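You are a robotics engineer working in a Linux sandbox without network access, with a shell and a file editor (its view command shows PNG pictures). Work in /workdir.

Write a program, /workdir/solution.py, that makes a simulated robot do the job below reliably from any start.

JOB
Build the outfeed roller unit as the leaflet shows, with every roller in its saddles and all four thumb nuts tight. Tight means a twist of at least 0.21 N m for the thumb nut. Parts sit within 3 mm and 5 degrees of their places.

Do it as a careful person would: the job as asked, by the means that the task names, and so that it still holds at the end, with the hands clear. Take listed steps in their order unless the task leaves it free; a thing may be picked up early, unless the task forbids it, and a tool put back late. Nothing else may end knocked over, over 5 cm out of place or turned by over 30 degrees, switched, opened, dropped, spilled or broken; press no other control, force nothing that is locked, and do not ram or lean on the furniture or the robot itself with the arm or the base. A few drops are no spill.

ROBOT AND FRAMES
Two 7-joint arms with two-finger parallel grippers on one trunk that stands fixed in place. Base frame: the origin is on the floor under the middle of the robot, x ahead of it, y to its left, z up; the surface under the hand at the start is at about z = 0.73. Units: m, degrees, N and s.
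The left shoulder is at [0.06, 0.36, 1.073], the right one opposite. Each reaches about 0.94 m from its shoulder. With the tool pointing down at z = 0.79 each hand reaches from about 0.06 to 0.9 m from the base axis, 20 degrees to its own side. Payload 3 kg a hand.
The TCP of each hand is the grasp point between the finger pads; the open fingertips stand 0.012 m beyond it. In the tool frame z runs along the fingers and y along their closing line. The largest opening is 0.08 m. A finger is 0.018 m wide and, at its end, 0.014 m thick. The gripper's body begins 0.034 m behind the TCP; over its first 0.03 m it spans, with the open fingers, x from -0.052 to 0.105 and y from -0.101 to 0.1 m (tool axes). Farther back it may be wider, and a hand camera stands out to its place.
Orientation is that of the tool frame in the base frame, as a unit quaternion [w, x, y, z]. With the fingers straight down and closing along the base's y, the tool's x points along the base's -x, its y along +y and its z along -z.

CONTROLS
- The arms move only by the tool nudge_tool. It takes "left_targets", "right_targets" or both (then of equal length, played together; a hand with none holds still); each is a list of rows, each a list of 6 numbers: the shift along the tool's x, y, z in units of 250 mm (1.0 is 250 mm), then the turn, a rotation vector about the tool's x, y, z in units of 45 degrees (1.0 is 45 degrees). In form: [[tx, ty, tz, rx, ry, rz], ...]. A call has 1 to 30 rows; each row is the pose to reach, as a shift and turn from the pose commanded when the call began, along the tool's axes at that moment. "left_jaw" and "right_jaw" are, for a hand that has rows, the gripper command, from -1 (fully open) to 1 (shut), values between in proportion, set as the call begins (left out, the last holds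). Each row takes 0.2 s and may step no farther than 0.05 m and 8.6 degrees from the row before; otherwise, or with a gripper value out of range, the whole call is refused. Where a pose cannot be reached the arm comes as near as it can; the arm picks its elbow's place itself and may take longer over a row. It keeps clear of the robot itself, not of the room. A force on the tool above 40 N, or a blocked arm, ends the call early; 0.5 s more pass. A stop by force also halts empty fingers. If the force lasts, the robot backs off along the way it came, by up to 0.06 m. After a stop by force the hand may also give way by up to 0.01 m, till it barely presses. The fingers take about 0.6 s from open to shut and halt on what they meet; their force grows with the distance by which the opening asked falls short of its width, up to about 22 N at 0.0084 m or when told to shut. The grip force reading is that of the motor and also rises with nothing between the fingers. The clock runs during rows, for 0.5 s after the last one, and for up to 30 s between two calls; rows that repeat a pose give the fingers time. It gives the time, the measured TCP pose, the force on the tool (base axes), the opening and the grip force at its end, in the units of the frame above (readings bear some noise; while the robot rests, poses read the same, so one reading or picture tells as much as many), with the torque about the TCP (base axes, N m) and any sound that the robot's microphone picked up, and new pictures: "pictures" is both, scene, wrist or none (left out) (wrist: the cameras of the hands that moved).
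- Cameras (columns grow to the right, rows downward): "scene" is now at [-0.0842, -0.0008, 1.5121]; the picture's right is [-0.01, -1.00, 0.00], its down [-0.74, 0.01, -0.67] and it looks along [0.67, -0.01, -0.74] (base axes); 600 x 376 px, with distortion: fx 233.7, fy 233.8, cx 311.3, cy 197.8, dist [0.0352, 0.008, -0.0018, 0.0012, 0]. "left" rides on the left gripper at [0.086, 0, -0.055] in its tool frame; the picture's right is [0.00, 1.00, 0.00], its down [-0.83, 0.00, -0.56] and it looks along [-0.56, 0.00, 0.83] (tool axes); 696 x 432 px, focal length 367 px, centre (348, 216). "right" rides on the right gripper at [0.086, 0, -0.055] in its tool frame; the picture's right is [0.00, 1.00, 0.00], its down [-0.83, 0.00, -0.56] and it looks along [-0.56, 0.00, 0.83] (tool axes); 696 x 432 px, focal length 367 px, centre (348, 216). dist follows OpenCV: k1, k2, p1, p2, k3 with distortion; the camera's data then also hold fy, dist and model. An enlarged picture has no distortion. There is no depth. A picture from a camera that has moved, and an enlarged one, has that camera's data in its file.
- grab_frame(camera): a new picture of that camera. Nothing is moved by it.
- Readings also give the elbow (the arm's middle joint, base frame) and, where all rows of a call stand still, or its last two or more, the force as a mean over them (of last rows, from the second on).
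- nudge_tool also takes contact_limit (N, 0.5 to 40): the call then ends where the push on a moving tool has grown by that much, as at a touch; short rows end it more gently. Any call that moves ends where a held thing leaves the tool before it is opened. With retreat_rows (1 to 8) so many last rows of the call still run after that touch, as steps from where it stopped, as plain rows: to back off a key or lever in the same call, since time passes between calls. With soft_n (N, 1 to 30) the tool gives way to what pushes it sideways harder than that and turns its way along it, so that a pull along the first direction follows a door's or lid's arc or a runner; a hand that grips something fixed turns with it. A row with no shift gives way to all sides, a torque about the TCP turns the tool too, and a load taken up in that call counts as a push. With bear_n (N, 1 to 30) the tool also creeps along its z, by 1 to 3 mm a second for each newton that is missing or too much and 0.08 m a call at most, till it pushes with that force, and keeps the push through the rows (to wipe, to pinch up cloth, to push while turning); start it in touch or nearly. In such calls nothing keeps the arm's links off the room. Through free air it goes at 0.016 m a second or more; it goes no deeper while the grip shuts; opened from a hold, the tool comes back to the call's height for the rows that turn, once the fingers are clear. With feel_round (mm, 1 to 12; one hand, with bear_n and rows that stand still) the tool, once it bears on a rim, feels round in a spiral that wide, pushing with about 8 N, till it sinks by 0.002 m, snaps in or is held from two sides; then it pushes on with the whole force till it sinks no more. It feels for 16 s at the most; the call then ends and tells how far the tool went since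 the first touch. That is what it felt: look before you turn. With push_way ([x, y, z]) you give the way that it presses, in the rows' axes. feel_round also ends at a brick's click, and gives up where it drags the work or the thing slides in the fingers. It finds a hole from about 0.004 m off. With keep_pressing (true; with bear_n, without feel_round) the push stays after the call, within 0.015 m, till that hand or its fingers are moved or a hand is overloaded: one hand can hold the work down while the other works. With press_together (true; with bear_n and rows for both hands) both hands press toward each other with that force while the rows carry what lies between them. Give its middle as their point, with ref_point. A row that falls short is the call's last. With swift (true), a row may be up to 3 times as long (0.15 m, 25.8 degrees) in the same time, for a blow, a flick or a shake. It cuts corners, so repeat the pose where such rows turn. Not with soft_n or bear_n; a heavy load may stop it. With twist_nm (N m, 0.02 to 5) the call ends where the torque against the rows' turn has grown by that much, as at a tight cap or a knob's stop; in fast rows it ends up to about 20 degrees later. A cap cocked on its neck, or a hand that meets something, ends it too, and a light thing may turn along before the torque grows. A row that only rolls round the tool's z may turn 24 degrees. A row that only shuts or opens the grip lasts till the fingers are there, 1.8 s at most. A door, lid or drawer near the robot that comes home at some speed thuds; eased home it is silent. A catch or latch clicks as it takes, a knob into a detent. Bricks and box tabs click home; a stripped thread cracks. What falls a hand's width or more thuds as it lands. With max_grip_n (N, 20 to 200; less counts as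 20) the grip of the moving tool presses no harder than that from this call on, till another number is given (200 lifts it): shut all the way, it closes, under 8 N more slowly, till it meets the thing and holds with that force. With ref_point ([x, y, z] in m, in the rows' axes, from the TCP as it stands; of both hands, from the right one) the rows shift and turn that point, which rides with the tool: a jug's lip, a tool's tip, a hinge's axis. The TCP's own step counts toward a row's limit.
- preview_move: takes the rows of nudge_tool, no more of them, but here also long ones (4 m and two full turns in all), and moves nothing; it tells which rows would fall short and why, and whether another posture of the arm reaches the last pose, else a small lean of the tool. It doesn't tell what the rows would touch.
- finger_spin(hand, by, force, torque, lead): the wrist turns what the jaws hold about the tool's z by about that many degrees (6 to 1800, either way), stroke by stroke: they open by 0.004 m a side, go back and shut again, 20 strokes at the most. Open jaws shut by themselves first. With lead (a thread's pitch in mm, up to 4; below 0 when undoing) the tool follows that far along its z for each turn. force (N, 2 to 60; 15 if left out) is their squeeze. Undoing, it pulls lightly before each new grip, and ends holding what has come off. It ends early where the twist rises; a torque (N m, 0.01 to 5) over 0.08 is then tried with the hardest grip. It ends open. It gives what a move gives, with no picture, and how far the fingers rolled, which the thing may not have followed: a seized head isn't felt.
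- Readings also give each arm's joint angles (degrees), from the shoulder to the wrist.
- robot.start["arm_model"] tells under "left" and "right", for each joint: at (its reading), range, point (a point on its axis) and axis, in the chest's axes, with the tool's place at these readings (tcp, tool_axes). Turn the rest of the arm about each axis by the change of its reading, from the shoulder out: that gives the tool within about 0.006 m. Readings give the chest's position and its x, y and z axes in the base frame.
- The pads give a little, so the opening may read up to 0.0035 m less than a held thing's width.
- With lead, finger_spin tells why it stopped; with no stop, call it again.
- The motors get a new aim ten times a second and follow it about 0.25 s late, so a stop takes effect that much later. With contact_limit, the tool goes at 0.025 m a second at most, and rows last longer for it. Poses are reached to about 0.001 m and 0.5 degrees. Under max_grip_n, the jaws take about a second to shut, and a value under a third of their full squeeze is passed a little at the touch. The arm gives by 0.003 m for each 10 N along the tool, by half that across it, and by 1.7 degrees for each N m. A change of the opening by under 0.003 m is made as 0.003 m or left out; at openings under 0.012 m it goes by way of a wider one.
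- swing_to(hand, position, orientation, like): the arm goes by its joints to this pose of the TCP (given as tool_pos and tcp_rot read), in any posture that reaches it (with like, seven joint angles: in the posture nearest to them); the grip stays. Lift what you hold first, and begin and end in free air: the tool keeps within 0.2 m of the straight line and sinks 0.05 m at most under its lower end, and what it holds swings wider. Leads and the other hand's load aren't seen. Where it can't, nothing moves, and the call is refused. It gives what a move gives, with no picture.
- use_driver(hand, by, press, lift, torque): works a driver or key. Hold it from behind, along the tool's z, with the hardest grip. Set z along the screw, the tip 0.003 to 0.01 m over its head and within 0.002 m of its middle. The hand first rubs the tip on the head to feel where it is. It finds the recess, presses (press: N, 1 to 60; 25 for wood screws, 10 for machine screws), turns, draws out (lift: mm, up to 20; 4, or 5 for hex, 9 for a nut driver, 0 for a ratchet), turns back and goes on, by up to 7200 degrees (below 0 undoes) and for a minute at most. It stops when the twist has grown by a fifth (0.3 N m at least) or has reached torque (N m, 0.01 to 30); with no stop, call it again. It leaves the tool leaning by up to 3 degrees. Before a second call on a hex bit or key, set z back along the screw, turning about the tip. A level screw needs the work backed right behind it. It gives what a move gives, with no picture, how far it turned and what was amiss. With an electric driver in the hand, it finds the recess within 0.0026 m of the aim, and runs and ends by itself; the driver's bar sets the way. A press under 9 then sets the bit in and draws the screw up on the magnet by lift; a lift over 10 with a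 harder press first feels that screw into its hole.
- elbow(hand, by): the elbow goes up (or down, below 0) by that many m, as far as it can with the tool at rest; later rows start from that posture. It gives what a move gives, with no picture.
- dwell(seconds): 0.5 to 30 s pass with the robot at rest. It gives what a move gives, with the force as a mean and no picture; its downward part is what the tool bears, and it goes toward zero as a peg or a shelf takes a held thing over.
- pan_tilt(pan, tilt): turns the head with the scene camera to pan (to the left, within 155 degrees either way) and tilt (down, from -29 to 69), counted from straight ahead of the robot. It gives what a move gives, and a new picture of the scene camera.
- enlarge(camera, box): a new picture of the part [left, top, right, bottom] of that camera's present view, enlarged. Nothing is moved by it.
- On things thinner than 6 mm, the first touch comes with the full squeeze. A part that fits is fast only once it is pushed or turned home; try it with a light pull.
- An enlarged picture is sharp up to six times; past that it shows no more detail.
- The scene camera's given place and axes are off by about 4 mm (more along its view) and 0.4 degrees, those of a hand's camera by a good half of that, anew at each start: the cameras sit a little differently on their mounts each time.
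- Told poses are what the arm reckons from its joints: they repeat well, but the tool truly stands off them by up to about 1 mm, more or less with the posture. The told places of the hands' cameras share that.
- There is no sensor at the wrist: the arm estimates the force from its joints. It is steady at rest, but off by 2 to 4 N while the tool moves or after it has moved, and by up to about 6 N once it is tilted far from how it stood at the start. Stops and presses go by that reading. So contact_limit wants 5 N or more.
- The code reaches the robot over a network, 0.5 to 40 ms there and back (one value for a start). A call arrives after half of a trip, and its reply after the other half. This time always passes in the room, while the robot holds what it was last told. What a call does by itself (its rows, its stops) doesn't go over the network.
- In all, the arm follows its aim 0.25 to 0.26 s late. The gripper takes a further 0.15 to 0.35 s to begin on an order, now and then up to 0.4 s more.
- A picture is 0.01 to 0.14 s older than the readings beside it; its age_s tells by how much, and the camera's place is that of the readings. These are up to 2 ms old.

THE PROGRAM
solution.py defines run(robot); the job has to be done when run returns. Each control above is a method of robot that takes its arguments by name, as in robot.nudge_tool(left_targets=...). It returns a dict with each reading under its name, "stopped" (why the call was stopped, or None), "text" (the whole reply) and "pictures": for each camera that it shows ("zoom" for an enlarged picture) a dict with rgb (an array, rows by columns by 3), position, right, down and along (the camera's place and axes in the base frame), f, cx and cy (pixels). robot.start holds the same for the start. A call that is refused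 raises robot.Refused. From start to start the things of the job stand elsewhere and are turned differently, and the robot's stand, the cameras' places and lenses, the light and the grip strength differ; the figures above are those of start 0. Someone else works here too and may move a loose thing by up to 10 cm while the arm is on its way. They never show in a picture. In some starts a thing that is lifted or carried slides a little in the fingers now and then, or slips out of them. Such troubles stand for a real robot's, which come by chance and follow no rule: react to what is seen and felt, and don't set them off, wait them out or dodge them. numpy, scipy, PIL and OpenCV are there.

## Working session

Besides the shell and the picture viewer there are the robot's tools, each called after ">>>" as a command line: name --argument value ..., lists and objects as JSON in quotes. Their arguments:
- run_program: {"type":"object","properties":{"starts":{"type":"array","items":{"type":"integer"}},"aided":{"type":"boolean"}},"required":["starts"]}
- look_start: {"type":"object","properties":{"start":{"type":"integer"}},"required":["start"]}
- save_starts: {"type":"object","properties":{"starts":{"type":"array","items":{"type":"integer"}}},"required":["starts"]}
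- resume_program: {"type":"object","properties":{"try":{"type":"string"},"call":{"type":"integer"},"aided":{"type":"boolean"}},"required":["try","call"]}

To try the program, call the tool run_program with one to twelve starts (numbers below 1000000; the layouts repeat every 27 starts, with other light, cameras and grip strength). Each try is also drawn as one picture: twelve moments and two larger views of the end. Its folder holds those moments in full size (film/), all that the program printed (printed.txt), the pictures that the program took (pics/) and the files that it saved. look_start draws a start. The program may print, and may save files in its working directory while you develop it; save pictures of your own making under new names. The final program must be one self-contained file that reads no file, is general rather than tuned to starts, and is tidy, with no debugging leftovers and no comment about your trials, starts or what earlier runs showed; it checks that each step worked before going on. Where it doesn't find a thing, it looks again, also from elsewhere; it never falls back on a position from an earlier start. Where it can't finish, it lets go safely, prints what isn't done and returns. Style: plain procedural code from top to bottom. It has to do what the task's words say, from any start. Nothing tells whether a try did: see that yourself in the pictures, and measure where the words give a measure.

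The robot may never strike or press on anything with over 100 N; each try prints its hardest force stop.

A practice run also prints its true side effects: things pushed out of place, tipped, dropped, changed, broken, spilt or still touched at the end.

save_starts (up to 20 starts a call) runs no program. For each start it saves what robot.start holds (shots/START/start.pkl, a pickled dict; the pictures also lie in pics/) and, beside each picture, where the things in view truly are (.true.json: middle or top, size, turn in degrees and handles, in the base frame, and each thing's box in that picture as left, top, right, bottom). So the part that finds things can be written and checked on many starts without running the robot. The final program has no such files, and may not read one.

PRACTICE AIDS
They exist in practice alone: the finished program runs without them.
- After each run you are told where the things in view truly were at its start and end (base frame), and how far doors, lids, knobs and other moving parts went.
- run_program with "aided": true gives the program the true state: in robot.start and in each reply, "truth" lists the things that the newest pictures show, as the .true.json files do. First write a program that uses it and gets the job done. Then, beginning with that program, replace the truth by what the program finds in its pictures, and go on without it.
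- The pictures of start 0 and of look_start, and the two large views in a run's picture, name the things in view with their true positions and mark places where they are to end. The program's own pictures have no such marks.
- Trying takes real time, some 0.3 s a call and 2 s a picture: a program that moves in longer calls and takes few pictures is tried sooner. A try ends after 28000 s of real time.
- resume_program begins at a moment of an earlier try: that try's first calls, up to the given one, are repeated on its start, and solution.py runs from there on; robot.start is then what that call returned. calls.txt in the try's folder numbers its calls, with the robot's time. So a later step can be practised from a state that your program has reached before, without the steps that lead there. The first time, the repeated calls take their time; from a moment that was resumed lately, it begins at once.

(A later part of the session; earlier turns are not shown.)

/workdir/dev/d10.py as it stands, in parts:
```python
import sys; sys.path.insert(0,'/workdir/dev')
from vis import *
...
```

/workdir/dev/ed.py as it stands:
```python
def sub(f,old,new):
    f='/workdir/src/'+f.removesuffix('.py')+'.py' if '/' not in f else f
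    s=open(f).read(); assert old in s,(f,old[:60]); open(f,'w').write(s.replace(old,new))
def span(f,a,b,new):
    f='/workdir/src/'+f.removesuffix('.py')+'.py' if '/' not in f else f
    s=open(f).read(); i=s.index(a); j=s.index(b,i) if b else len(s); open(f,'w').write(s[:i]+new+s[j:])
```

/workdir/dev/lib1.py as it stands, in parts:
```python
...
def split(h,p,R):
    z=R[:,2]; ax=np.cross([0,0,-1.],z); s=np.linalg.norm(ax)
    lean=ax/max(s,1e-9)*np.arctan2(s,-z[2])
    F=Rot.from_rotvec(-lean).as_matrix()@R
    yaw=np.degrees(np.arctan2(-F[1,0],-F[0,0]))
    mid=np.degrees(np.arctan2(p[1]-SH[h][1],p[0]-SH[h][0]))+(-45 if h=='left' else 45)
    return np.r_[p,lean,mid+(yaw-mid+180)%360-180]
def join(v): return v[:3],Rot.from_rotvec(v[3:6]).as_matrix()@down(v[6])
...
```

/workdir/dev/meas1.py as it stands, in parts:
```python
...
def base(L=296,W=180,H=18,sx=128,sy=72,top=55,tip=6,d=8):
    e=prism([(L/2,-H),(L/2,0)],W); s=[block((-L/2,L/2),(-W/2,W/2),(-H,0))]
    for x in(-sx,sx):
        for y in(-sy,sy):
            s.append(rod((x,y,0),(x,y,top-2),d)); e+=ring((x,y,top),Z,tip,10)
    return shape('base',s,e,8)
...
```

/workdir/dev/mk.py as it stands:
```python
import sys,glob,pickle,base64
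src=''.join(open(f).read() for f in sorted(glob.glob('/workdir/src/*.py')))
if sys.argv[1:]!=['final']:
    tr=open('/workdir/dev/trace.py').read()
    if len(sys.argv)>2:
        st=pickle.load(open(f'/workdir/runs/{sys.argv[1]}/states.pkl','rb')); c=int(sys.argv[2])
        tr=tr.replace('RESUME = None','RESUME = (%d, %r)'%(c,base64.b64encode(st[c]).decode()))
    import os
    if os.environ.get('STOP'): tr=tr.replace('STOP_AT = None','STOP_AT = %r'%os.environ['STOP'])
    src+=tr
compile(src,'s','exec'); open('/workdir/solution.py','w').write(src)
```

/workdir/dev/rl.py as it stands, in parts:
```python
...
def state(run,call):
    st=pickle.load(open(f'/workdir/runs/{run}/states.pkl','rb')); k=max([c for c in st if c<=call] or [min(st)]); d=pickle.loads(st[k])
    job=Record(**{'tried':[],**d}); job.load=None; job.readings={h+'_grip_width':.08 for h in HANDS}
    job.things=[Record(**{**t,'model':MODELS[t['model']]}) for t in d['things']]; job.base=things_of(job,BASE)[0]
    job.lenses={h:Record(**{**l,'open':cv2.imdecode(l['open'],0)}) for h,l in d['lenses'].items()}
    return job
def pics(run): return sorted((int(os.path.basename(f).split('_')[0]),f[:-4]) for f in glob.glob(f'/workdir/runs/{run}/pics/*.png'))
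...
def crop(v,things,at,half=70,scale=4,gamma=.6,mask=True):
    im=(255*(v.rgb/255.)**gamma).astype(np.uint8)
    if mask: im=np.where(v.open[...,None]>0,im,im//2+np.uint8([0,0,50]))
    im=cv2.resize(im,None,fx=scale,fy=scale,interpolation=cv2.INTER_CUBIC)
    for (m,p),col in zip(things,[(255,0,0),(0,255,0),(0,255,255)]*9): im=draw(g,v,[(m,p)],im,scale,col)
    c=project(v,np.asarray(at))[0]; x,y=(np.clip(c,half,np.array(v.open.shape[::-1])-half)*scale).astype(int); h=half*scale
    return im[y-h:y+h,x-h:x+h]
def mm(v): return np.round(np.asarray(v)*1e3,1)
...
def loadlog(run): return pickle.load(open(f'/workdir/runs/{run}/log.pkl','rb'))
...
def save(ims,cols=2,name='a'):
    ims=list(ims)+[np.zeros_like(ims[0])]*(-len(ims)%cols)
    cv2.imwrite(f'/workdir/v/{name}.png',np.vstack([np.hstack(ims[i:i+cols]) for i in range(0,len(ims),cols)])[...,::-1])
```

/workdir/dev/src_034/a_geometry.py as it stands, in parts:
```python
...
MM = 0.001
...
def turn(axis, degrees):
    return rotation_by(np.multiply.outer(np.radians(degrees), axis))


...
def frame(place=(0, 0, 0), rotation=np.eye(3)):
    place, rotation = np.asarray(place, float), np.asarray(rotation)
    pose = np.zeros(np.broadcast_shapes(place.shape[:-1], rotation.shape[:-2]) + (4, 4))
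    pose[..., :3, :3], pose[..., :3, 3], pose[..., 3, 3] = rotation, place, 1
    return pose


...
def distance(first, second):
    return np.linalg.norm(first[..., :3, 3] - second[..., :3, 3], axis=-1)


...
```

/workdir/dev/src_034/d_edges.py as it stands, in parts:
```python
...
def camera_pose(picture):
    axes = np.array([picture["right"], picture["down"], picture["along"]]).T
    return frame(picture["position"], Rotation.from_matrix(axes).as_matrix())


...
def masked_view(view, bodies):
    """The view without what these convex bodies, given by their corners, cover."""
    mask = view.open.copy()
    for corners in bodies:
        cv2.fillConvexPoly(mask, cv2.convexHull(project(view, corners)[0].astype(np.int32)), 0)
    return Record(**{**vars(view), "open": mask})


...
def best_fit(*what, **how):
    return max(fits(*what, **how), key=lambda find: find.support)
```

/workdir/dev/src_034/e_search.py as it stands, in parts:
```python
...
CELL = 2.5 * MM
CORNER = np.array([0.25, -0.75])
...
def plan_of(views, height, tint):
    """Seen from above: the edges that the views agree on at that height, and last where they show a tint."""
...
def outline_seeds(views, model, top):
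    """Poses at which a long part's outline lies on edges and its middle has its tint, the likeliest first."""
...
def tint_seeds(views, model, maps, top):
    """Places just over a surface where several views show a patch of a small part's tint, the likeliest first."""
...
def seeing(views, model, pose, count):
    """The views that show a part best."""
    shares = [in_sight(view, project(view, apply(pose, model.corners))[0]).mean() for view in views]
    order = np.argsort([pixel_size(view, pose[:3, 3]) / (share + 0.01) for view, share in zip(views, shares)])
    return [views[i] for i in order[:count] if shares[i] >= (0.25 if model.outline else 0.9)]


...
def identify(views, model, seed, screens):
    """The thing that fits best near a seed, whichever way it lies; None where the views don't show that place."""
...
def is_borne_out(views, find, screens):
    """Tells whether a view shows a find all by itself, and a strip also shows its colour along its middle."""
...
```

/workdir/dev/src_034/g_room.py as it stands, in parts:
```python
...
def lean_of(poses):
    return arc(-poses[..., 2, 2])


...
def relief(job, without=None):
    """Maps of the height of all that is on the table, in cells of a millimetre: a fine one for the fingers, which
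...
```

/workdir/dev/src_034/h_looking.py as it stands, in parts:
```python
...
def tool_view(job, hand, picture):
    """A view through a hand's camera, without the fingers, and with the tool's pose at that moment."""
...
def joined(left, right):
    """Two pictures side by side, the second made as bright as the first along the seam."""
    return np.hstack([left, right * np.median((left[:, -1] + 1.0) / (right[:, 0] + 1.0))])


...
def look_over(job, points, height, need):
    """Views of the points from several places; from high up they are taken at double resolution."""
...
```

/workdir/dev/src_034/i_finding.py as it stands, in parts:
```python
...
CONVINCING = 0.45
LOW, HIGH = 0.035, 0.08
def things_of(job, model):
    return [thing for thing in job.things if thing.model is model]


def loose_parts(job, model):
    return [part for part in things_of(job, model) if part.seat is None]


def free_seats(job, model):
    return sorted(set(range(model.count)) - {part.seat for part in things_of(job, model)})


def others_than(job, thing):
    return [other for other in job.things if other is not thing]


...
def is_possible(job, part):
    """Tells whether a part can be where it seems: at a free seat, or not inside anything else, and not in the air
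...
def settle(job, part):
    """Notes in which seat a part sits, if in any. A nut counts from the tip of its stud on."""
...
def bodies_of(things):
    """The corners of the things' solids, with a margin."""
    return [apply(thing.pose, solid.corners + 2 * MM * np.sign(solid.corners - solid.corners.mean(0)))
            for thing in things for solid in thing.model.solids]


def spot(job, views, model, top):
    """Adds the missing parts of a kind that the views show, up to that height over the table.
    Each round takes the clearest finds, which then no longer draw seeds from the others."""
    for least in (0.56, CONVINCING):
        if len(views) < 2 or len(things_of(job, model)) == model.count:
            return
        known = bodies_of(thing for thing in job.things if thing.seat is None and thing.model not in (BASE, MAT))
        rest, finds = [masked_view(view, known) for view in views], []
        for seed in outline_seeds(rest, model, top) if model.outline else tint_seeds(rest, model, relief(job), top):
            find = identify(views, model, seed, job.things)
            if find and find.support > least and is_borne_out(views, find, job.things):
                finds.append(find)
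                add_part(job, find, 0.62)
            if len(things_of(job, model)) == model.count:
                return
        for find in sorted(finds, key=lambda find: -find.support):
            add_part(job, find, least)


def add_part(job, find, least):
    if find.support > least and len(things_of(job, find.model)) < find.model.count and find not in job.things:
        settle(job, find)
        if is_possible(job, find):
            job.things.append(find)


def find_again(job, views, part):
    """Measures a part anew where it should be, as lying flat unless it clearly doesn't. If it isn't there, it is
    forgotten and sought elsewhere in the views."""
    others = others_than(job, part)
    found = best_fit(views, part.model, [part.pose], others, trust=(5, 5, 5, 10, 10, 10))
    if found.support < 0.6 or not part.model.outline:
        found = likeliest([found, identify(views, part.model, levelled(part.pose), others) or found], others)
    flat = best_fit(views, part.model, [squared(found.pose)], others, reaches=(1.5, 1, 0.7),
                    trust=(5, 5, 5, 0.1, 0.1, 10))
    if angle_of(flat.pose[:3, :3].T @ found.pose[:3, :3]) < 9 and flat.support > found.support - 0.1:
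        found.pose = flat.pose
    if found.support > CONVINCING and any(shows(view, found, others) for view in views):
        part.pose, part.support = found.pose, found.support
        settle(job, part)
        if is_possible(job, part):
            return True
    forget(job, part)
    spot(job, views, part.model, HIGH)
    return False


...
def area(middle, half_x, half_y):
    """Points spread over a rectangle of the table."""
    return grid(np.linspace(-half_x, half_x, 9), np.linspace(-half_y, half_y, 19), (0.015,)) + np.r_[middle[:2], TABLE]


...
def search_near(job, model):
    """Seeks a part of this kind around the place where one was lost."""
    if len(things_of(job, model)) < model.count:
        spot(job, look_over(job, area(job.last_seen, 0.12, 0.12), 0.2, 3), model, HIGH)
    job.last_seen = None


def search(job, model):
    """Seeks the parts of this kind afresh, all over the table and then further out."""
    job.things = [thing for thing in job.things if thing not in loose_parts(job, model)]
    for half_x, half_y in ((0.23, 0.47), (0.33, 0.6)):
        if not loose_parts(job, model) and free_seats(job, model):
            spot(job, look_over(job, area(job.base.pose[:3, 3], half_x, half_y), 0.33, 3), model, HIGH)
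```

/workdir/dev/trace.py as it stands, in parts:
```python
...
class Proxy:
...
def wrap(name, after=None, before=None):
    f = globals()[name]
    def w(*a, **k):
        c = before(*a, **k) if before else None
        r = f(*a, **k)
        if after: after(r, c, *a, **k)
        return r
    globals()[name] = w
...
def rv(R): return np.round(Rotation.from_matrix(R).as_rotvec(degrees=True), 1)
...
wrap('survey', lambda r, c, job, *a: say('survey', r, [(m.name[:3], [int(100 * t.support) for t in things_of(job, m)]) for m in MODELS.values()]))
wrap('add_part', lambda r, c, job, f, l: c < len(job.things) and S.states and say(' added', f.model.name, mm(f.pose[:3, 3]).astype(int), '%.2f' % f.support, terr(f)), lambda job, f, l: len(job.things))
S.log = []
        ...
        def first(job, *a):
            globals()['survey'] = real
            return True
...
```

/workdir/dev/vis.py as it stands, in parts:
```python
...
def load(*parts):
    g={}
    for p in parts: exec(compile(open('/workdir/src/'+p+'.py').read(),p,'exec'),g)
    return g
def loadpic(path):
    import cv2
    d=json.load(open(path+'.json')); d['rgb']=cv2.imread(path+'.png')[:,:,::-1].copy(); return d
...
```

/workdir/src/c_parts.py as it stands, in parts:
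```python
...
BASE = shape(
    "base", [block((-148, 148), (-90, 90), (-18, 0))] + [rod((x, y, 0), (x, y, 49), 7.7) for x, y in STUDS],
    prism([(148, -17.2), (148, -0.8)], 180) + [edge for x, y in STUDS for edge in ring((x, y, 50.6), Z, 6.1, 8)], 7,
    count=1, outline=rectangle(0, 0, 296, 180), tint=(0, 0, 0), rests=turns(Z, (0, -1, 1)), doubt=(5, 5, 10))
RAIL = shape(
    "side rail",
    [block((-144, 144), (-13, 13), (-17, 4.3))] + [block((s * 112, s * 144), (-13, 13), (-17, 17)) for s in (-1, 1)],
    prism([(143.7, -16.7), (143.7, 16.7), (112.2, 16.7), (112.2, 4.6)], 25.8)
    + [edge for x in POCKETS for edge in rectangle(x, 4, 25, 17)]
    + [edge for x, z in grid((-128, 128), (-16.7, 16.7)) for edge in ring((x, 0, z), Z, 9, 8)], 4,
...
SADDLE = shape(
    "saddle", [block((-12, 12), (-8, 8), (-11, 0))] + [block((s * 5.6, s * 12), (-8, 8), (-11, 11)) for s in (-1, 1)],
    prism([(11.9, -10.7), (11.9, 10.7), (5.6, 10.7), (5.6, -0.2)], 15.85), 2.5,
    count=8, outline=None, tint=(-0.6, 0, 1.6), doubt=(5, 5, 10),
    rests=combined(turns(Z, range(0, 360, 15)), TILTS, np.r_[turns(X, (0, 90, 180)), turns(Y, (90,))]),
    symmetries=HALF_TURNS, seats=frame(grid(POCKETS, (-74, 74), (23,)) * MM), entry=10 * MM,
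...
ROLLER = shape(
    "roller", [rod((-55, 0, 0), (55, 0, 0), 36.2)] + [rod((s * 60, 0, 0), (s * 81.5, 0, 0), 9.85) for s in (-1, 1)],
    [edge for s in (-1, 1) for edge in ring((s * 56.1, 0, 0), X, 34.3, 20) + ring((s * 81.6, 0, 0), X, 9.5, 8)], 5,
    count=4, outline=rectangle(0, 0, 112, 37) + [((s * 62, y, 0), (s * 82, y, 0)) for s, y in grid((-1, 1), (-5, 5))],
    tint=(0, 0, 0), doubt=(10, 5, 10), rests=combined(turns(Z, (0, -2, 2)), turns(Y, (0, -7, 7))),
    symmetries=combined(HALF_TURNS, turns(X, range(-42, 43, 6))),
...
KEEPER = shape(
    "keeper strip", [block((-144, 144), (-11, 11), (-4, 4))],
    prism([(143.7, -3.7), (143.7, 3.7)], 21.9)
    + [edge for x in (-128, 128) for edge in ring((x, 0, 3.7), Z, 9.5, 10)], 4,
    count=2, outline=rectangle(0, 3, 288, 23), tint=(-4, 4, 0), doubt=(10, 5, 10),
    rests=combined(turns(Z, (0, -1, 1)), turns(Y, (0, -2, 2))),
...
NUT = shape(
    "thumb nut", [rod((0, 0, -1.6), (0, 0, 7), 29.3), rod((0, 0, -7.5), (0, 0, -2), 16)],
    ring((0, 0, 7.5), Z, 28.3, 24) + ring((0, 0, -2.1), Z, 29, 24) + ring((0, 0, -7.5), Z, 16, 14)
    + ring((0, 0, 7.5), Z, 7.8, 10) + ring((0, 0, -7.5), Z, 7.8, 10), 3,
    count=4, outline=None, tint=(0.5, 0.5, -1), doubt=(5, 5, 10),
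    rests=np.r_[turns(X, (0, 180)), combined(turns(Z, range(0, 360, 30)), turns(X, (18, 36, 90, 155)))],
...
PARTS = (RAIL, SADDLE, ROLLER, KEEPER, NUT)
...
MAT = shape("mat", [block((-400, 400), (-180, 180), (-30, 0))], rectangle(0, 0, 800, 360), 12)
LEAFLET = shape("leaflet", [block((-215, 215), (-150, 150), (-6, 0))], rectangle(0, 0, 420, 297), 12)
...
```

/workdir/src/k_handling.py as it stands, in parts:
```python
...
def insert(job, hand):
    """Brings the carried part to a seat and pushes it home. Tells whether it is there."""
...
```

```bash
cd /workdir; cat > /tmp/e.py <<'E'
import sys; sys.path.insert(0,'/workdir/dev')
from ed import *
span('i_finding','def spot(','def add_part','''def spot(job, views, model, top):
    """Adds the missing parts of a kind that the views show, up to that height over the table. Each round takes the
    clearest finds, which then no longer draw seeds from the others. Gives the finds that were too faint to trust."""
    for least in (0.56, CONVINCING):
        if len(views) < 2 or len(things_of(job, model)) == model.count:
            return []
        known = bodies_of(thing for thing in job.things if thing.seat is None and thing.model not in (BASE, MAT))
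        rest, finds = [masked_view(view, known) for view in views], []
        for seed in outline_seeds(rest, model, top) if model.outline else tint_seeds(rest, model, relief(job), top):
            find = identify(views, model, seed, job.things)
            if find and find.support > FAINT:
                finds.append(find)
                add_part(job, views, find, 0.62)
            if len(things_of(job, model)) == model.count:
                return []
        finds.sort(key=lambda find: -find.support)
        for find in finds:
            add_part(job, views, find, least)
    return [find for find in finds if find not in job.things and is_possible(job, find)]


''')
E
grep -n "def judged" -A22 src/d_edges.py; grep -n "def shows" -A12 src/d_edges.py; grep -n "def best_fit" -A14 src/d_edges.py; grep -n "def fits" -A14 src/d_edges.py
```

```text
158:def judged(views, model, pose, screens=(), tolerance=0.6 * MM):
159-    """A shape at a pose as a find, with the number of its edge points in view and how well the pictures support them,
160-    from 0 to 1. Of a long one, the ends weigh as much as the sides."""
161-    _, _, misses, strength, lengthwise = gather_edges(views, model, pose, 1.5 * tolerance, screens)
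162-    agreed = agreement(misses, strength, tolerance)
163-    if model.size[0] < 0.1:
164-        support = agreed.sum() / max(len(agreed), 15)
165-    else:
166-        support = np.sqrt(np.prod([agreed[group].sum() / max(group.sum(), 6) for group in (lengthwise, ~lengthwise)]))
167-    return Record(model=model, pose=pose, support=support, edges=len(agreed), seat=None, tries=0, tight=False)
168-
169-
170-def shows(view, part, screens):
171-    """Tells whether one view bears a part out: a long one along its sides, a small one by edges of all directions."""
172-    _, normals, misses, strength, lengthwise = match_edges(view, part.model, part.pose, 0.9 * MM, screens)
173-    weights = lengthwise[:, None] if part.model.outline else (normals @ view.pose[:3, :3] @ spokes(Z, 12).T) ** 4
174-    return np.min(agreement(misses, strength, 0.6 * MM) @ weights / (weights.sum(0) + 2)) > 0.39
175-
176-
177-def fits(views, model, starts, screens=(), tolerance=0.6 * MM, **how):
178-    """Fits a shape from several starts, and gives the fits as things. Screens are things that may hide it."""
179-    points = apply(starts[0], model.points[::4])
180-    screens = [other for other in screens if inside(other.model, apply(inverse(other.pose), points), 0.025).any()]
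170:def shows(view, part, screens):
171-    """Tells whether one view bears a part out: a long one along its sides, a small one by edges of all directions."""
172-    _, normals, misses, strength, lengthwise = match_edges(view, part.model, part.pose, 0.9 * MM, screens)
173-    weights = lengthwise[:, None] if part.model.outline else (normals @ view.pose[:3, :3] @ spokes(Z, 12).T) ** 4
174-    return np.min(agreement(misses, strength, 0.6 * MM) @ weights / (weights.sum(0) + 2)) > 0.39
175-
176-
177-def fits(views, model, starts, screens=(), tolerance=0.6 * MM, **how):
178-    """Fits a shape from several starts, and gives the fits as things. Screens are things that may hide it."""
179-    points = apply(starts[0], model.points[::4])
180-    screens = [other for other in screens if inside(other.model, apply(inverse(other.pose), points), 0.025).any()]
181-    poses = [fit(views, model, start, screens=screens, **how) for start in starts]
182-    return [judged(views, model, pose, screens, tolerance) for pose in poses]
185:def best_fit(*what, **how):
186-    return max(fits(*what, **how), key=lambda find: find.support)
177:def fits(views, model, starts, screens=(), tolerance=0.6 * MM, **how):
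178-    """Fits a shape from several starts, and gives the fits as things. Screens are things that may hide it."""
179-    points = apply(starts[0], model.points[::4])
180-    screens = [other for other in screens if inside(other.model, apply(inverse(other.pose), points), 0.025).any()]
181-    poses = [fit(views, model, start, screens=screens, **how) for start in starts]
182-    return [judged(views, model, pose, screens, tolerance) for pose in poses]
183-
184-
185-def best_fit(*what, **how):
186-    return max(fits(*what, **how), key=lambda find: find.support)
```

```bash
cd /workdir; cat dev/respot.py; sed -n 1,30p dev/regress.py
```

```text
from rl import *
import time
def respot(run,call,ns,model,drop,verbose=True):
    job=state(run,call); job.things=[t for t in job.things if not (t.model is model and np.linalg.norm(t.pose[:3,3]*1e3-drop)<5)]
    V=[getview(job,run,n) for n in ns]
    known = bodies_of(thing for thing in job.things if thing.seat is None and thing.model not in (BASE, MAT))
    rest=[masked_view(v,known) for v in V]
    for i,seed in enumerate(tint_seeds(rest,model,relief(job),.08)[:14]):
        f=identify(V,model,seed,job.things)
        if f and f.support>.44:
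            S=seeing(V,model,f.pose,4); settle(job,f)
            def spy(view,p,scr):
                _,n,m,s,L=match_edges(view,p.model,p.pose,.9*MM,scr); W=L[:,None] if p.model.outline else (n@view.pose[:3,:3]@spokes(Z,12).T)**4
                return round(float(np.min(agreement(m,s,.6*MM)@W/(W.sum(0)+2))),2)
            print(i,mm(seed[:3,3]).astype(int),mm(f.pose[:3,3]).astype(int),'up %.1f sup %.2f'%(f.pose[2,2],f.support),[spy(v,f,job.things) for v in S],is_possible(job,f))
if __name__=='__main__':
    respot('023_start27',747,range(247,253),NUT,(568,-314,741)); print()
    for c,n,d in((221,97,None),):
        pass
    import re
    L=open('/workdir/runs/023_start36/printed.txt').read()
    for m in list(re.finditer(r'\[\d+ c(\d+) p(\d+)\] +added saddle \[ *(-?\d+) +(-?\d+) +(\d+)\] ([\d.]+)',L))[:12]:
        c,p=int(m[1]),int(m[2]); print('--',m[0][:70])
        st=pickle.load(open('/workdir/runs/023_start36/states.pkl','rb')); k=min(x for x in st if x>=c)
        respot('023_start36',k,(p-1,p),SADDLE,tuple(map(int,m.groups()[2:5])))
from rl import *
out={}
g['spot']=lambda *a:None
for run in sys.argv[2:]:
  for kind,vs,ts,truth,k,h in loadlog(run):
    if kind=='again':
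        T=logthings(ts); part=T[k]; V=[logview(run,p) for p in vs]
        job=Record(things=T,base=[t for t in T if t.model is BASE][0],floor=[t for t in T if t.model is MAT][0].pose[2,3]-.009)
        r=find_again(job,V,part)
        tr=[t for t in truth if part.model.name.split()[-1] in t['name'] and np.linalg.norm(part.pose[:3,3]-t['centre'])<.015]
        out[run,vs[-1]['n']]=(part.model.name,r,part.seat,part.pose,tr)
pickle.dump(out,open(sys.argv[1],'wb'))
```

```bash
cd /workdir; cat > dev/svy.py <<'E'
from rl import *
def survey_views(run):
    st=pickle.load(open(f'/workdir/runs/{run}/states.pkl','rb')); c0=min(st); job=state(run,c0)
    Z_=[f for c,f in pics(run) if 'zoom' in f and c<=c0][9:]
    views=[]
    for i in range(0,len(Z_)-3,4):
        q=[loadpic(f) for f in Z_[i:i+4]]
        halves=[joined(l['rgb'],r['rgb']).swapaxes(0,1) for l,r in (q[:2],q[2:])]
        p={**q[0],'rgb':np.ascontiguousarray(joined(*halves).swapaxes(0,1).clip(0,255),np.uint8)}
        calls=open(f'/workdir/runs/{run}/calls.txt').read().splitlines()
        n=int(os.path.basename(Z_[i]).split('_')[0]); line=[l for l in calls if l.split()[0].strip(':.')==str(n)][0]
        h='left' if 'left' in line else 'right'
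        v=tool_view(job,h,p); v.rgb=p['rgb']; v.hand=h; views.append(v)
    return job,views
if __name__=='__main__':
    run=sys.argv[1]; model=[m for m in PARTS if sys.argv[2] in m.name][0]; at=np.array(list(map(float,sys.argv[3:6])))*MM
    job,V=survey_views(run); print(len(V),[(v.hand[0],mm(v.eye).astype(int).tolist()) for v in V])
    known=bodies_of(t for t in job.things if t.seat is None and t.model not in (BASE,MAT) and PARTS.count(t.model) and t.model in (RAIL,KEEPER,ROLLER))
    rest=[masked_view(v,known) for v in V]
    for i,seed in enumerate(outline_seeds(rest,model,LOW) if model.outline else tint_seeds(rest,model,relief(job),LOW)):
        if np.linalg.norm(seed[:3,3]-at)<.03:
            f=identify(V,model,seed,job.things); print(i,mm(seed[:3,3]),f and (mm(f.pose[:3,3]),round(f.support,2),is_borne_out(V,f,job.things),is_possible(job,f)))
    pose=frame(at,turn(Z,90)); S=seeing(V,model,pose,4); f=best_fit(S,model,[pose],job.things); print('direct',mm(f.pose[:3,3]),f.support,len(S))
    save([cv2.resize(crop(v,[(model,f.pose)],at,200,2),(500,500)) for v in S],4)
E
head -5 runs/035_start118/calls.txt | cut -c1-150; ./py dev/svy.py 035_start118 roller 585 241 759
```

```text
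1 2.2 s swing_to
2 3.1 s nudge_tool
3 3.1 s enlarge
4 3.2 s enlarge
5 3.2 s enlarge
9 [('r', [513, 131, 1062]), ('r', [642, -71, 1062]), ('r', [758, -208, 1062]), ('r', [404, -199, 1062]), ('r', [605, -247, 1062]), ('r', [696, -497, 1062]), ('r', [850, -539, 1062]), ('r', [716, 133, 1062]), ('r', [673, 266, 1062])]
0 [590.  242.5 766.1] (array([586.1, 242.5, 754.4]), np.float64(0.53), True, True)
direct [585.3 241.7 757.1] 0.5381289135164514 4
```

```bash
cd /workdir; python3 - <<'E'
import sys; sys.path.insert(0,'/workdir/dev')
from ed import *
span('dev/svy.py',"        calls=open","        v=tool_view","        h='left' if views and (views[-1].hand=='left' or p['position'][1]>views[-1].eye[1]+.2) else 'right'\n")
E
./py dev/svy.py 035_start118 roller 585 241 759;  ./py dev/svy.py 034_start24 roller 485 291 759; grep -m1 'added roller' runs/034_start23/printed.txt
```

```text
9 [('r', [513, 131, 1062]), ('r', [642, -71, 1062]), ('r', [758, -208, 1062]), ('r', [404, -199, 1062]), ('r', [605, -247, 1062]), ('r', [696, -497, 1062]), ('r', [850, -539, 1062]), ('l', [713, 134, 1058]), ('l', [671, 265, 1057])]
0 [587.5 242.5 766.1] (array([585.1, 241.6, 757.7]), np.float64(0.58), True, True)
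direct [585.1 241.6 757.7] 0.5807509011038463 4
9 [('r', [701, 182, 1063]), ('r', [353, 172, 1063]), ('r', [491, 87, 1062]), ('r', [547, -31, 1063]), ('r', [789, -205, 1063]), ('r', [399, -220, 1063]), ('r', [573, -227, 1063]), ('r', [601, -457, 1064]), ('l', [842, 270, 1055])]
direct [485.9 292.2 756.1] 0.5839454154402294 3
[755 c631 p248]  added roller [535 291 759] 0.65 
```

View /workdir/v/a.png

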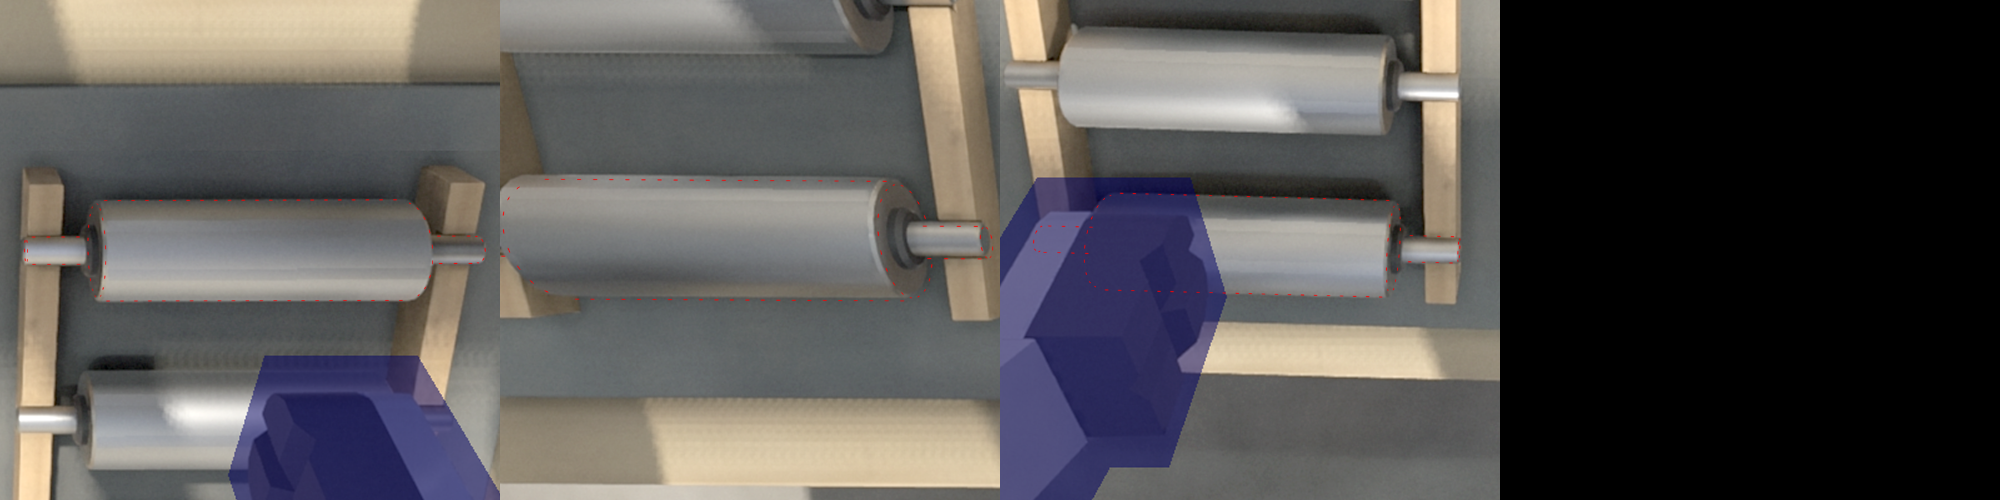

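```bash
cd /workdir; cat > /tmp/t3.py <<'E'
import sys; sys.path.insert(0,'/workdir/dev')
from svy import *
run=sys.argv[1]; at=np.array(list(map(float,sys.argv[2:5])))*MM
job,V=survey_views(run)
for kinds in ((RAIL,KEEPER),(RAIL,KEEPER,ROLLER)):
    rest=[masked_view(v,bodies_of(t for t in job.things if t.model in kinds)) for v in V]
    print(len(kinds))
    for i,seed in enumerate(outline_seeds(rest,ROLLER,LOW)):
        d=np.linalg.norm(seed[:3,3]-at)
        if d<.06 or i<5:
            f=identify(V,ROLLER,seed,[t for t in job.things if t.model in kinds]); print(i,mm(seed[:3,3]),rv(seed[:3,:3])[2],f and (mm(f.pose[:3,3]),round(f.support,2),is_borne_out(V,f,job.things),is_possible(job,f)))
plan=plan_of(rest,.759,(0,0,0))[:,80:-80,80:-80]; i,j=((at[:2]-CORNER)/CELL).astype(int)
ims=[cv2.resize(np.dstack([p[i-50:i+70,j-60:j+60][::-1,::-1]]*3),None,fx=4,fy=4) for p in (plan[0],plan[6],plan[:12].max(0))]
save(ims,3)
E
./py /tmp/t3.py 035_start118 585 241 759;./py /tmp/t3.py 034_start24 485 291 759
```

```text
2
0 [657.5 245.  757.1] 90.18 (array([655.2, 241.2, 758.8]), np.float64(0.6), True, False)
1 [727.5 240.  766.1] 90.18 (array([725.4, 241.3, 758.4]), np.float64(0.57), True, False)
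2 [587.5 242.5 766.1] 90.18 (array([585.1, 241.6, 757.7]), np.float64(0.57), True, True)
3 [842.5 220.  757.1] 167.48 (array([838.5, 218.2, 757.8]), np.float64(0.62), True, False)
4 [752.5 465.  748.1] 0.0 (array([758.5, 464.1, 755.6]), np.float64(0.36), True, True)
5 [622.5 250.  766.1] 90.18 (array([622.5, 240.9, 758.4]), np.float64(0.37), True, True)
3
0 [587.5 242.5 766.1] 90.18 (array([585.1, 241.6, 757.7]), np.float64(0.57), True, True)
1 [752.5 465.  748.1] 0.0 (array([758.5, 464.1, 755.6]), np.float64(0.36), True, True)
2 [905.   52.5 748.1] 90.18 (array([903.5,  46.2, 750.1]), np.float64(0.25), True, True)
3 [645.  335.  748.1] 4.29 (array([649.7, 342.7, 730.7]), np.float64(0.32), True, False)
4 [620.  -75.  748.1] 90.18 (array([614.1, -66.8, 754.8]), np.float64(0.21), False, False)
11 [617.5 227.5 748.1] 90.18 (array([621.5, 234.7, 745.3]), np.float64(0.36), True, False)
20 [550.  230.  748.1] 90.18 (array([549.8, 229.9, 738.1]), np.float64(0.27), True, False)
2
0 [560.  295.  766.1] 85.89 (array([556.3, 292.2, 756.8]), np.float64(0.68), True, False)
1 [485.  295.  766.1] 90.18 (array([485.9, 292.2, 756.2]), np.float64(0.57), True, False)
2 [627.5 295.  766.1] 90.18 (array([626.7, 290.7, 760.6]), np.float64(0.55), True, False)
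3 [732.5 385.  766.1] 146.01 (array([734.7, 382.6, 761.3]), np.float64(0.55), True, True)
4 [592.5 292.5 766.1] 90.18 (array([591.5, 290.8, 766.5]), np.float64(0.36), True, True)
5 [522.5 297.5 766.1] 90.18 (array([519.5, 290.4, 765.1]), np.float64(0.39), True, True)
7 [522.5 282.5 766.1] 85.89 (array([519.7, 279.6, 765.4]), np.float64(0.38), False, True)
15 [482.5 267.5 766.1] 85.89 (array([486.1, 278. , 772.8]), np.float64(0.34), True, False)
29 [460.  292.5 775.1] 90.18 (array([460.2, 290.6, 776.7]), np.float64(0.27), False, True)
3
0 [732.5 385.  766.1] 146.01 (array([734.7, 382.6, 761.3]), np.float64(0.55), True, True)
1 [657.5 510.  748.1] 0.0 (array([664.7, 518.7, 749.3]), np.float64(0.36), True, True)
2 [625.  510.  748.1] 4.29 (array([626.9, 515.7, 754.6]), np.float64(0.35), True, True)
3 [687.5 512.5 748.1] 0.0 (array([694. , 512. , 758.5]), np.float64(0.39), True, True)
4 [720.    5.  775.1] 94.48 (array([726.4,  -5.9, 764. ]), np.float64(0.28), True, True)
```

View /workdir/v/a.png

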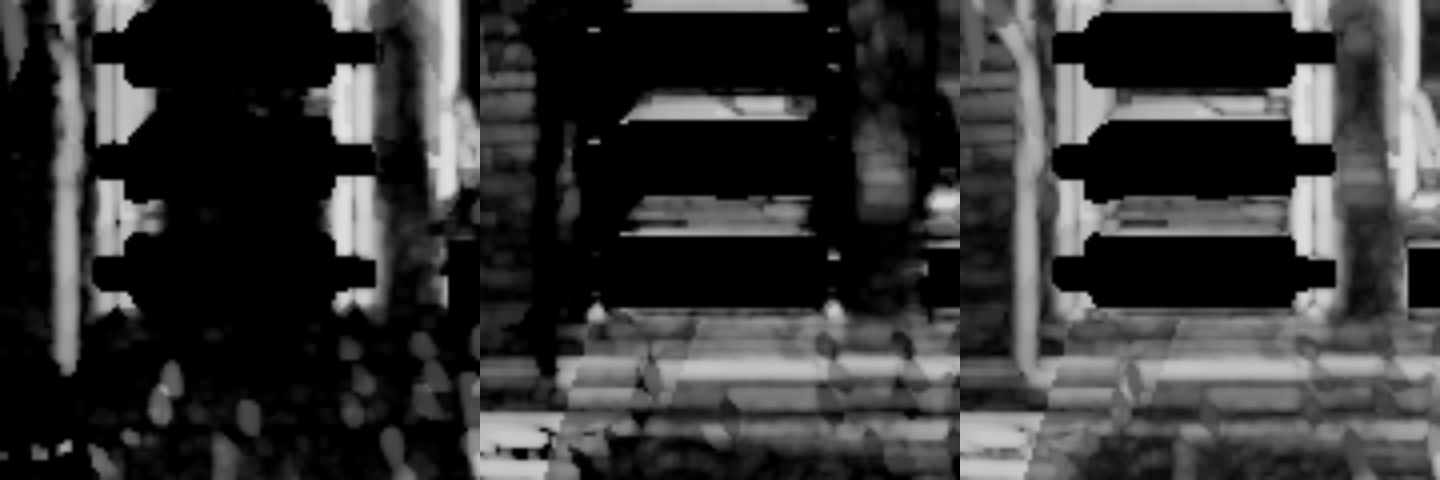

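```bash
cd /workdir; cat > /tmp/t4.py <<'E'
import sys; sys.path.insert(0,'/workdir/dev')
from svy import *
for run in sys.argv[1:]:
    job,V=survey_views(run)
    print(run,[(mm(t.pose[:3,3]).astype(int).tolist(),round(t.support,2)) for t in things_of(job,ROLLER)], job.floor)
    job.things=[t for t in job.things if t.model in (BASE,MAT,LEAFLET,KEEPER,RAIL)]
    spot(job,V,ROLLER,LOW)
    print('   ',[(mm(t.pose[:3,3]).astype(int).tolist(),round(t.support,2)) for t in things_of(job,ROLLER)])
E
./py /tmp/t4.py 035_start118 034_start24 034_start23 | sed 's/np.float64//g'; cat runs/035_start118/pics/$(ls runs/035_start118/pics | grep zoom.json | sed -n 12p); grep -n "def make_view" -A16 src/d_edges.py
```

```text
035_start118 [([839, 218, 757], (0.58)), ([656, 240, 760], (0.57)), ([726, 240, 761], (0.47))] 0.7292312702886202
    [([838, 218, 757], (0.62)), ([655, 241, 758], (0.6)), ([585, 241, 757], (0.57)), ([725, 241, 758], (0.57))]
034_start24 [([555, 291, 757], (0.63)), ([485, 290, 758], (0.63)), ([625, 291, 758], (0.65))] 0.7286922930374196
    [([556, 292, 756], (0.68)), ([485, 292, 756], (0.57)), ([626, 290, 760], (0.55)), ([734, 382, 761], (0.55))]
034_start23 [([788, 340, 756], (0.61)), ([675, 291, 758], (0.58)), ([606, 292, 760], (0.56))] 0.7293812167346048
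    [([788, 340, 755], (0.59)), ([604, 292, 757], (0.55)), ([675, 292, 756], (0.55)), ([542, 291, 766], (0.45))]
{"position": [0.5143, 0.1322, 1.0599], "right": [-0.0305, 0.9995, -0.0003], "down": [0.9117, 0.028, 0.4099], "along": [0.4097, 0.0123, -0.9121], "f": 733.3, "cx": 696.0, "cy": 0.0, "age_s": 0.08}15:def make_view(picture, correction=np.eye(4)):
16-    """A picture, also in ever halved sizes, with its camera's pose and a mask of where it may be used."""
17-    pose = camera_pose(picture) @ correction
18-    levels = [np.ascontiguousarray(picture["rgb"], np.uint8)]
19-    for _ in range(4):
20-        levels.append(np.uint8(np.round(np.exp(cv2.pyrDown(logarithm(levels[-1]))) - 15)))
21-    return Record(levels=levels, pose=pose, eye=pose[:3, 3], focal=picture["f"],
22-                  centre=np.array([picture["cx"], picture["cy"]]) - 0.5, open=np.ones(levels[0].shape[:2], np.uint8))
23-
24-
25-def masked_view(view, bodies):
26-    """The view without what these convex bodies, given by their corners, cover."""
27-    mask = view.open.copy()
28-    for corners in bodies:
29-        cv2.fillConvexPoly(mask, cv2.convexHull(project(view, corners)[0].astype(np.int32)), 0)
30-    return Record(**{**vars(view), "open": mask})
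31-
```

```bash
cd /workdir; cat > /tmp/t5.py <<'E'
import sys; sys.path.insert(0,'/workdir/dev')
from rl import *
for run in sys.argv[1:]:
    job=state(run,100); P=pics(run); seen=set(); D={'left':[],'right':[]}
    for kind,vs,ts,truth,k,h in loadlog(run):
        for v in vs:
            if v['n'] in seen: continue
            seen.add(v['n']); f=P[v['n']-1][1]; import json; j=json.load(open(f+'.json')); h=f.split('_')[-1]
            rep=camera_pose({k:np.array(x) for k,x in j.items()}); mine=v['tool']@job.mounts[h]
            D[h].append(np.r_[mm((mine-rep)[:3,3]),mm(v['tool'][:3,3]),lean_of(v['tool'])])
    for h,d in D.items():
        d=np.array(d)
        if len(d): print(run,h,len(d),'mean',d[:,:3].mean(0),'sd',d[:,:3].std(0),'max',abs(d[:,:3]).max(0))
    print(d[::14].round(1))
E
./py /tmp/t5.py 035_start118 034_start24 
```

```text
035_start118 left 53 mean [0.65 0.09 0.08] sd [0.7  0.64 0.25] max [1.9 1.1 0.8]
035_start118 right 168 mean [-0.01  0.16  0.2 ] sd [0.23 0.23 0.19] max [0.7 0.8 0.8]
[[   0.2   -0.2    0.4  762.  -123.7  843.1   14.8]
 [  -0.1   -0.1   -0.2  625.3 -132.8  837.1    7.2]
 [  -0.6    0.1    0.5  640.5  -11.2  794.     0.8]
 [  -0.2    0.2    0.4  683.9 -104.8  864.2   22.1]
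 [   0.     0.2    0.3  783.3  -71.6  795.3    8.7]
 [  -0.1    0.2   -0.1  684.2 -160.9  861.3    0.2]
 [  -0.5    0.5    0.1  914.9 -315.4  785.8   31.2]
 [   0.2   -0.4   -0.   648.2 -352.1  797.7    0.2]
 [  -0.     0.5    0.4  787.4 -104.1  838.3    0.3]
 [   0.1    0.3    0.3  788.6 -169.1  824.     0.4]
 [   0.3    0.4    0.2  639.5 -170.4  822.3    0.2]
 [   0.2    0.3    0.1  637.3   84.8  823.5    0.5]]
034_start24 left 63 mean [ 0.05  0.62 -0.02] sd [0.36 0.57 0.17] max [1.3 1.3 0.5]
034_start24 right 56 mean [-0.13  0.15  0.26] sd [0.26 0.19 0.19] max [0.7 0.6 0.8]
[[  -0.2    0.2    0.1  526.3  -82.3  848.6    0.1]
 [   0.1    0.2    0.3  515.9  -66.5  863.5    2.2]
 [   0.3    0.2    0.3  412.9 -186.9  794.6    6.9]
 [  -0.3    0.3    0.3  584.6 -111.9  872.9    0.4]]
```

```bash
cd /workdir; cat > /tmp/t6.py <<'E'
import sys; sys.path.insert(0,'/workdir/dev')
from svy import *
A=[]
for run in sys.argv[1:]:
    job,V=survey_views(run); row=[]
    for model in PARTS:
        a=[];b=[]
        for t in things_of(job,model):
            f=best_fit(seeing(V,model,t.pose,4),model,[t.pose],others_than(job,t),reaches=(3,2,1.2,.8,.6)); a.append(t.support); b.append(f.support)
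        row+= [np.mean(a),np.mean(b)-np.mean(a)]
    print(run,''.join(v.hand[0] for v in V),np.round(row,2)); A.append(row)
print(np.mean(A,0).round(3))
E
./py /tmp/t6.py $(ls runs | grep -E '^03[45]_')
```

```text
034_start14 rrrrrrrrrl [ 0.59 -0.05  0.62 -0.01  0.56 -0.04  0.59 -0.02  0.66 -0.  ]
034_start15 rrrrrrrrll [ 0.64  0.01  0.65  0.04  0.61 -0.05  0.63  0.02  0.64  0.03]
034_start16 rrrrrrrrll [ 0.71  0.01  0.67  0.02  0.59 -0.01  0.71  0.02  0.71  0.02]
034_start17 rrrrrrrrl [ 0.72 -0.01  0.77 -0.02  0.63  0.05  0.81 -0.01  0.75 -0.01]
034_start18 rrrrrrrrr [ 0.71 -0.02  0.73 -0.    0.64  0.02  0.74 -0.03  0.69 -0.04]
034_start19 rrrrrrrlll [ 0.62  0.04  0.62  0.01  0.68 -0.05  0.75  0.    0.67  0.03]
034_start20 rrrrrrrrrl [ 0.72 -0.05  0.73  0.01  0.65  0.01  0.76  0.02  0.71 -0.  ]
034_start21 rrrrrrrrr [0.68 0.07 0.7  0.02 0.63 0.08 0.73 0.01 0.68 0.  ]
034_start22 rrrrrrrlll [ 0.73 -0.01  0.69  0.    0.71 -0.05  0.72  0.03  0.66  0.03]
034_start23 rrrrrrrrll [ 0.72 -0.03  0.7  -0.01  0.58  0.02  0.77  0.    0.72  0.02]
034_start24 rrrrrrrrl [ 0.54 -0.03  0.59 -0.04  0.64 -0.08  0.62 -0.05  0.61 -0.03]
034_start25 rrrrrrrrll [ 0.65 -0.06  0.63 -0.04  0.62 -0.02  0.64 -0.06  0.67 -0.07]
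035_start118 rrrrrrrll [0.67 0.03 0.66 0.05 0.54 0.05 0.74 0.04 0.69 0.05]
035_start122 rrrrrrrrrl [ 0.67  0.06  0.7   0.01  0.55  0.13  0.7  -0.    0.72  0.  ]
035_start123 rrrrrrrrll [ 0.6   0.04  0.68 -0.01  0.57 -0.01  0.58  0.04  0.63  0.01]
035_start132 rrrrrrrrll [ 0.7  -0.01  0.65 -0.02  0.58  0.04  0.66  0.01  0.65 -0.01]
[ 0.67 -0.    0.68  0.    0.61  0.01  0.7   0.    0.68  0.  ]
```

```bash
cd /workdir; cat > /tmp/e.py <<'E'
import sys; sys.path.insert(0,'/workdir/dev')
from ed import *
span('i_finding','def spot(','def find_again','''def spot(job, views, model, top):
    """Adds the missing parts of a kind that the views show, up to that height over the table. Each round takes the
    clearest finds, which then no longer draw seeds from the others. Gives the last round's finds, the best first."""
    finds = []
    for least in (0.56, CONVINCING):
        if len(views) < 2 or len(things_of(job, model)) == model.count:
            break
        known = bodies_of(thing for thing in job.things if thing.seat is None and thing.model not in (BASE, MAT))
        rest, finds = [masked_view(view, known) for view in views], []
        for seed in outline_seeds(rest, model, top) if model.outline else tint_seeds(rest, model, relief(job), top):
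            find = identify(views, model, seed, job.things)
            if find:
                finds.append(find)
                add_part(job, views, find, 0.62)
            if len(things_of(job, model)) == model.count:
                break
        finds.sort(key=lambda find: -find.support)
        for find in finds:
            add_part(job, views, find, least)
    return finds


def add_part(job, views, find, least):
    if find.support > least and len(things_of(job, find.model)) < find.model.count and find not in job.things:
        settle(job, find)
        if is_possible(job, find) and is_borne_out(views, find, job.things):
            job.things.append(find)


''')
span('i_finding','def search(job',None,'''def search(job, model):
    """Seeks the parts of this kind afresh, all over the table and then further out. If none shows clearly from high
    up, the likeliest place is looked at from nearer."""
    job.things = [thing for thing in job.things if thing not in loose_parts(job, model)]
    for half_x, half_y in ((0.23, 0.47), (0.33, 0.6)):
        if loose_parts(job, model) or not free_seats(job, model):
            return
        finds = spot(job, look_over(job, area(job.base.pose[:3, 3], half_x, half_y), 0.33, 3), model, HIGH)
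        hints = [find.pose[:3, 3] for find in finds if is_possible(job, find)]
        if hints and not loose_parts(job, model):
            job.last_seen = hints[0]
            search_near(job, model)
''')
sub('dev/trace.py',"wrap('add_part', lambda r, c, job, f, l:","wrap('add_part', lambda r, c, job, v, f, l:")
sub('dev/trace.py',"lambda job, f, l: len(job.things))","lambda job, v, f, l: len(job.things))")
E
python3 /tmp/e.py; grep -nE '^.{121,}$' src/*.py; grep -n "class Record" -A4 src/*.py; ./py /tmp/t4.py 035_start118 034_start24 034_start23 | sed 's/np.float64//g'
cat > /tmp/t7.py <<'E'
import sys; sys.path.insert(0,'/workdir/dev')
from svy import *
import time
for run in sys.argv[1:]:
    job,V=survey_views(run); old=job.things; t0=time.time()
    job.things=[t for t in old if t.model not in PARTS]
    for m in (KEEPER,RAIL,ROLLER,NUT,SADDLE): spot(job,V,m,LOW)
    print(run,[(m.name[:3],len(things_of(job,m)),round(max(min(distance(t.pose,o.pose) for o in old if o.model is m) for t in things_of(job,m))*1e3,1)) for m in PARTS],round(time.time()-t0))
E
./py /tmp/t7.py 035_start118 034_start14 034_start19 034_start21| sed 's/np.float64//g'
```

```text
src/a_geometry.py:17:class Record:
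src/a_geometry.py-18-    """A few named values."""
src/a_geometry.py-19-
src/a_geometry.py-20-    def __init__(self, **values):
src/a_geometry.py-21-        vars(self).update(values)
035_start118 [([839, 218, 757], (0.58)), ([656, 240, 760], (0.57)), ([726, 240, 761], (0.47))] 0.7292312702886202
    [([838, 218, 757], (0.62)), ([655, 241, 758], (0.6)), ([585, 241, 757], (0.57)), ([725, 241, 758], (0.57))]
034_start24 [([555, 291, 757], (0.63)), ([485, 290, 758], (0.63)), ([625, 291, 758], (0.65))] 0.7286922930374196
    [([556, 292, 756], (0.68)), ([485, 292, 756], (0.57)), ([626, 290, 760], (0.55)), ([734, 382, 761], (0.55))]
034_start23 [([788, 340, 756], (0.61)), ([675, 291, 758], (0.58)), ([606, 292, 760], (0.56))] 0.7293812167346048
    [([788, 340, 755], (0.59)), ([604, 292, 757], (0.55)), ([675, 292, 756], (0.55)), ([542, 291, 766], (0.45))]
035_start118 [('sid', 2, (0.7)), ('sad', 8, (0.8)), ('rol', 3, (3.6)), ('kee', 2, (0.7)), ('thu', 4, (0.4))] 52
034_start14 [('sid', 2, (1.2)), ('sad', 8, (2.2)), ('rol', 4, (2.9)), ('kee', 2, (1.2)), ('thu', 4, (1.2))] 107
034_start19 [('sid', 2, (1.3)), ('sad', 8, (1.9)), ('rol', 4, (1.8)), ('kee', 2, (0.4)), ('thu', 3, (0.9))] 85
034_start21 [('sid', 2, (1.0)), ('sad', 7, (0.9)), ('rol', 4, (0.8)), ('kee', 2, (0.7)), ('thu', 4, (1.4))] 57
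```

```bash
cd /workdir; cat > dev/h_roller.py <<'E'

real_fit_part = fit_part
def fit_part(job, part):
    if part.model is ROLLER:
        k = 4 - len(free_seats(job, ROLLER)) if part.tries == 0 else 3
        ROLLER.holds = [((x, 0, 0), Y, 36, 6) for x in [(28, -28), (42, -42), (0,), (0,)][k]]
    real_fit_part(job, part)
E
python3 dev/mk.py; cat dev/h_roller.py >> solution.py; python3 -c "compile(open('solution.py').read(),'s','exec')"
```

```text
(no output)
```

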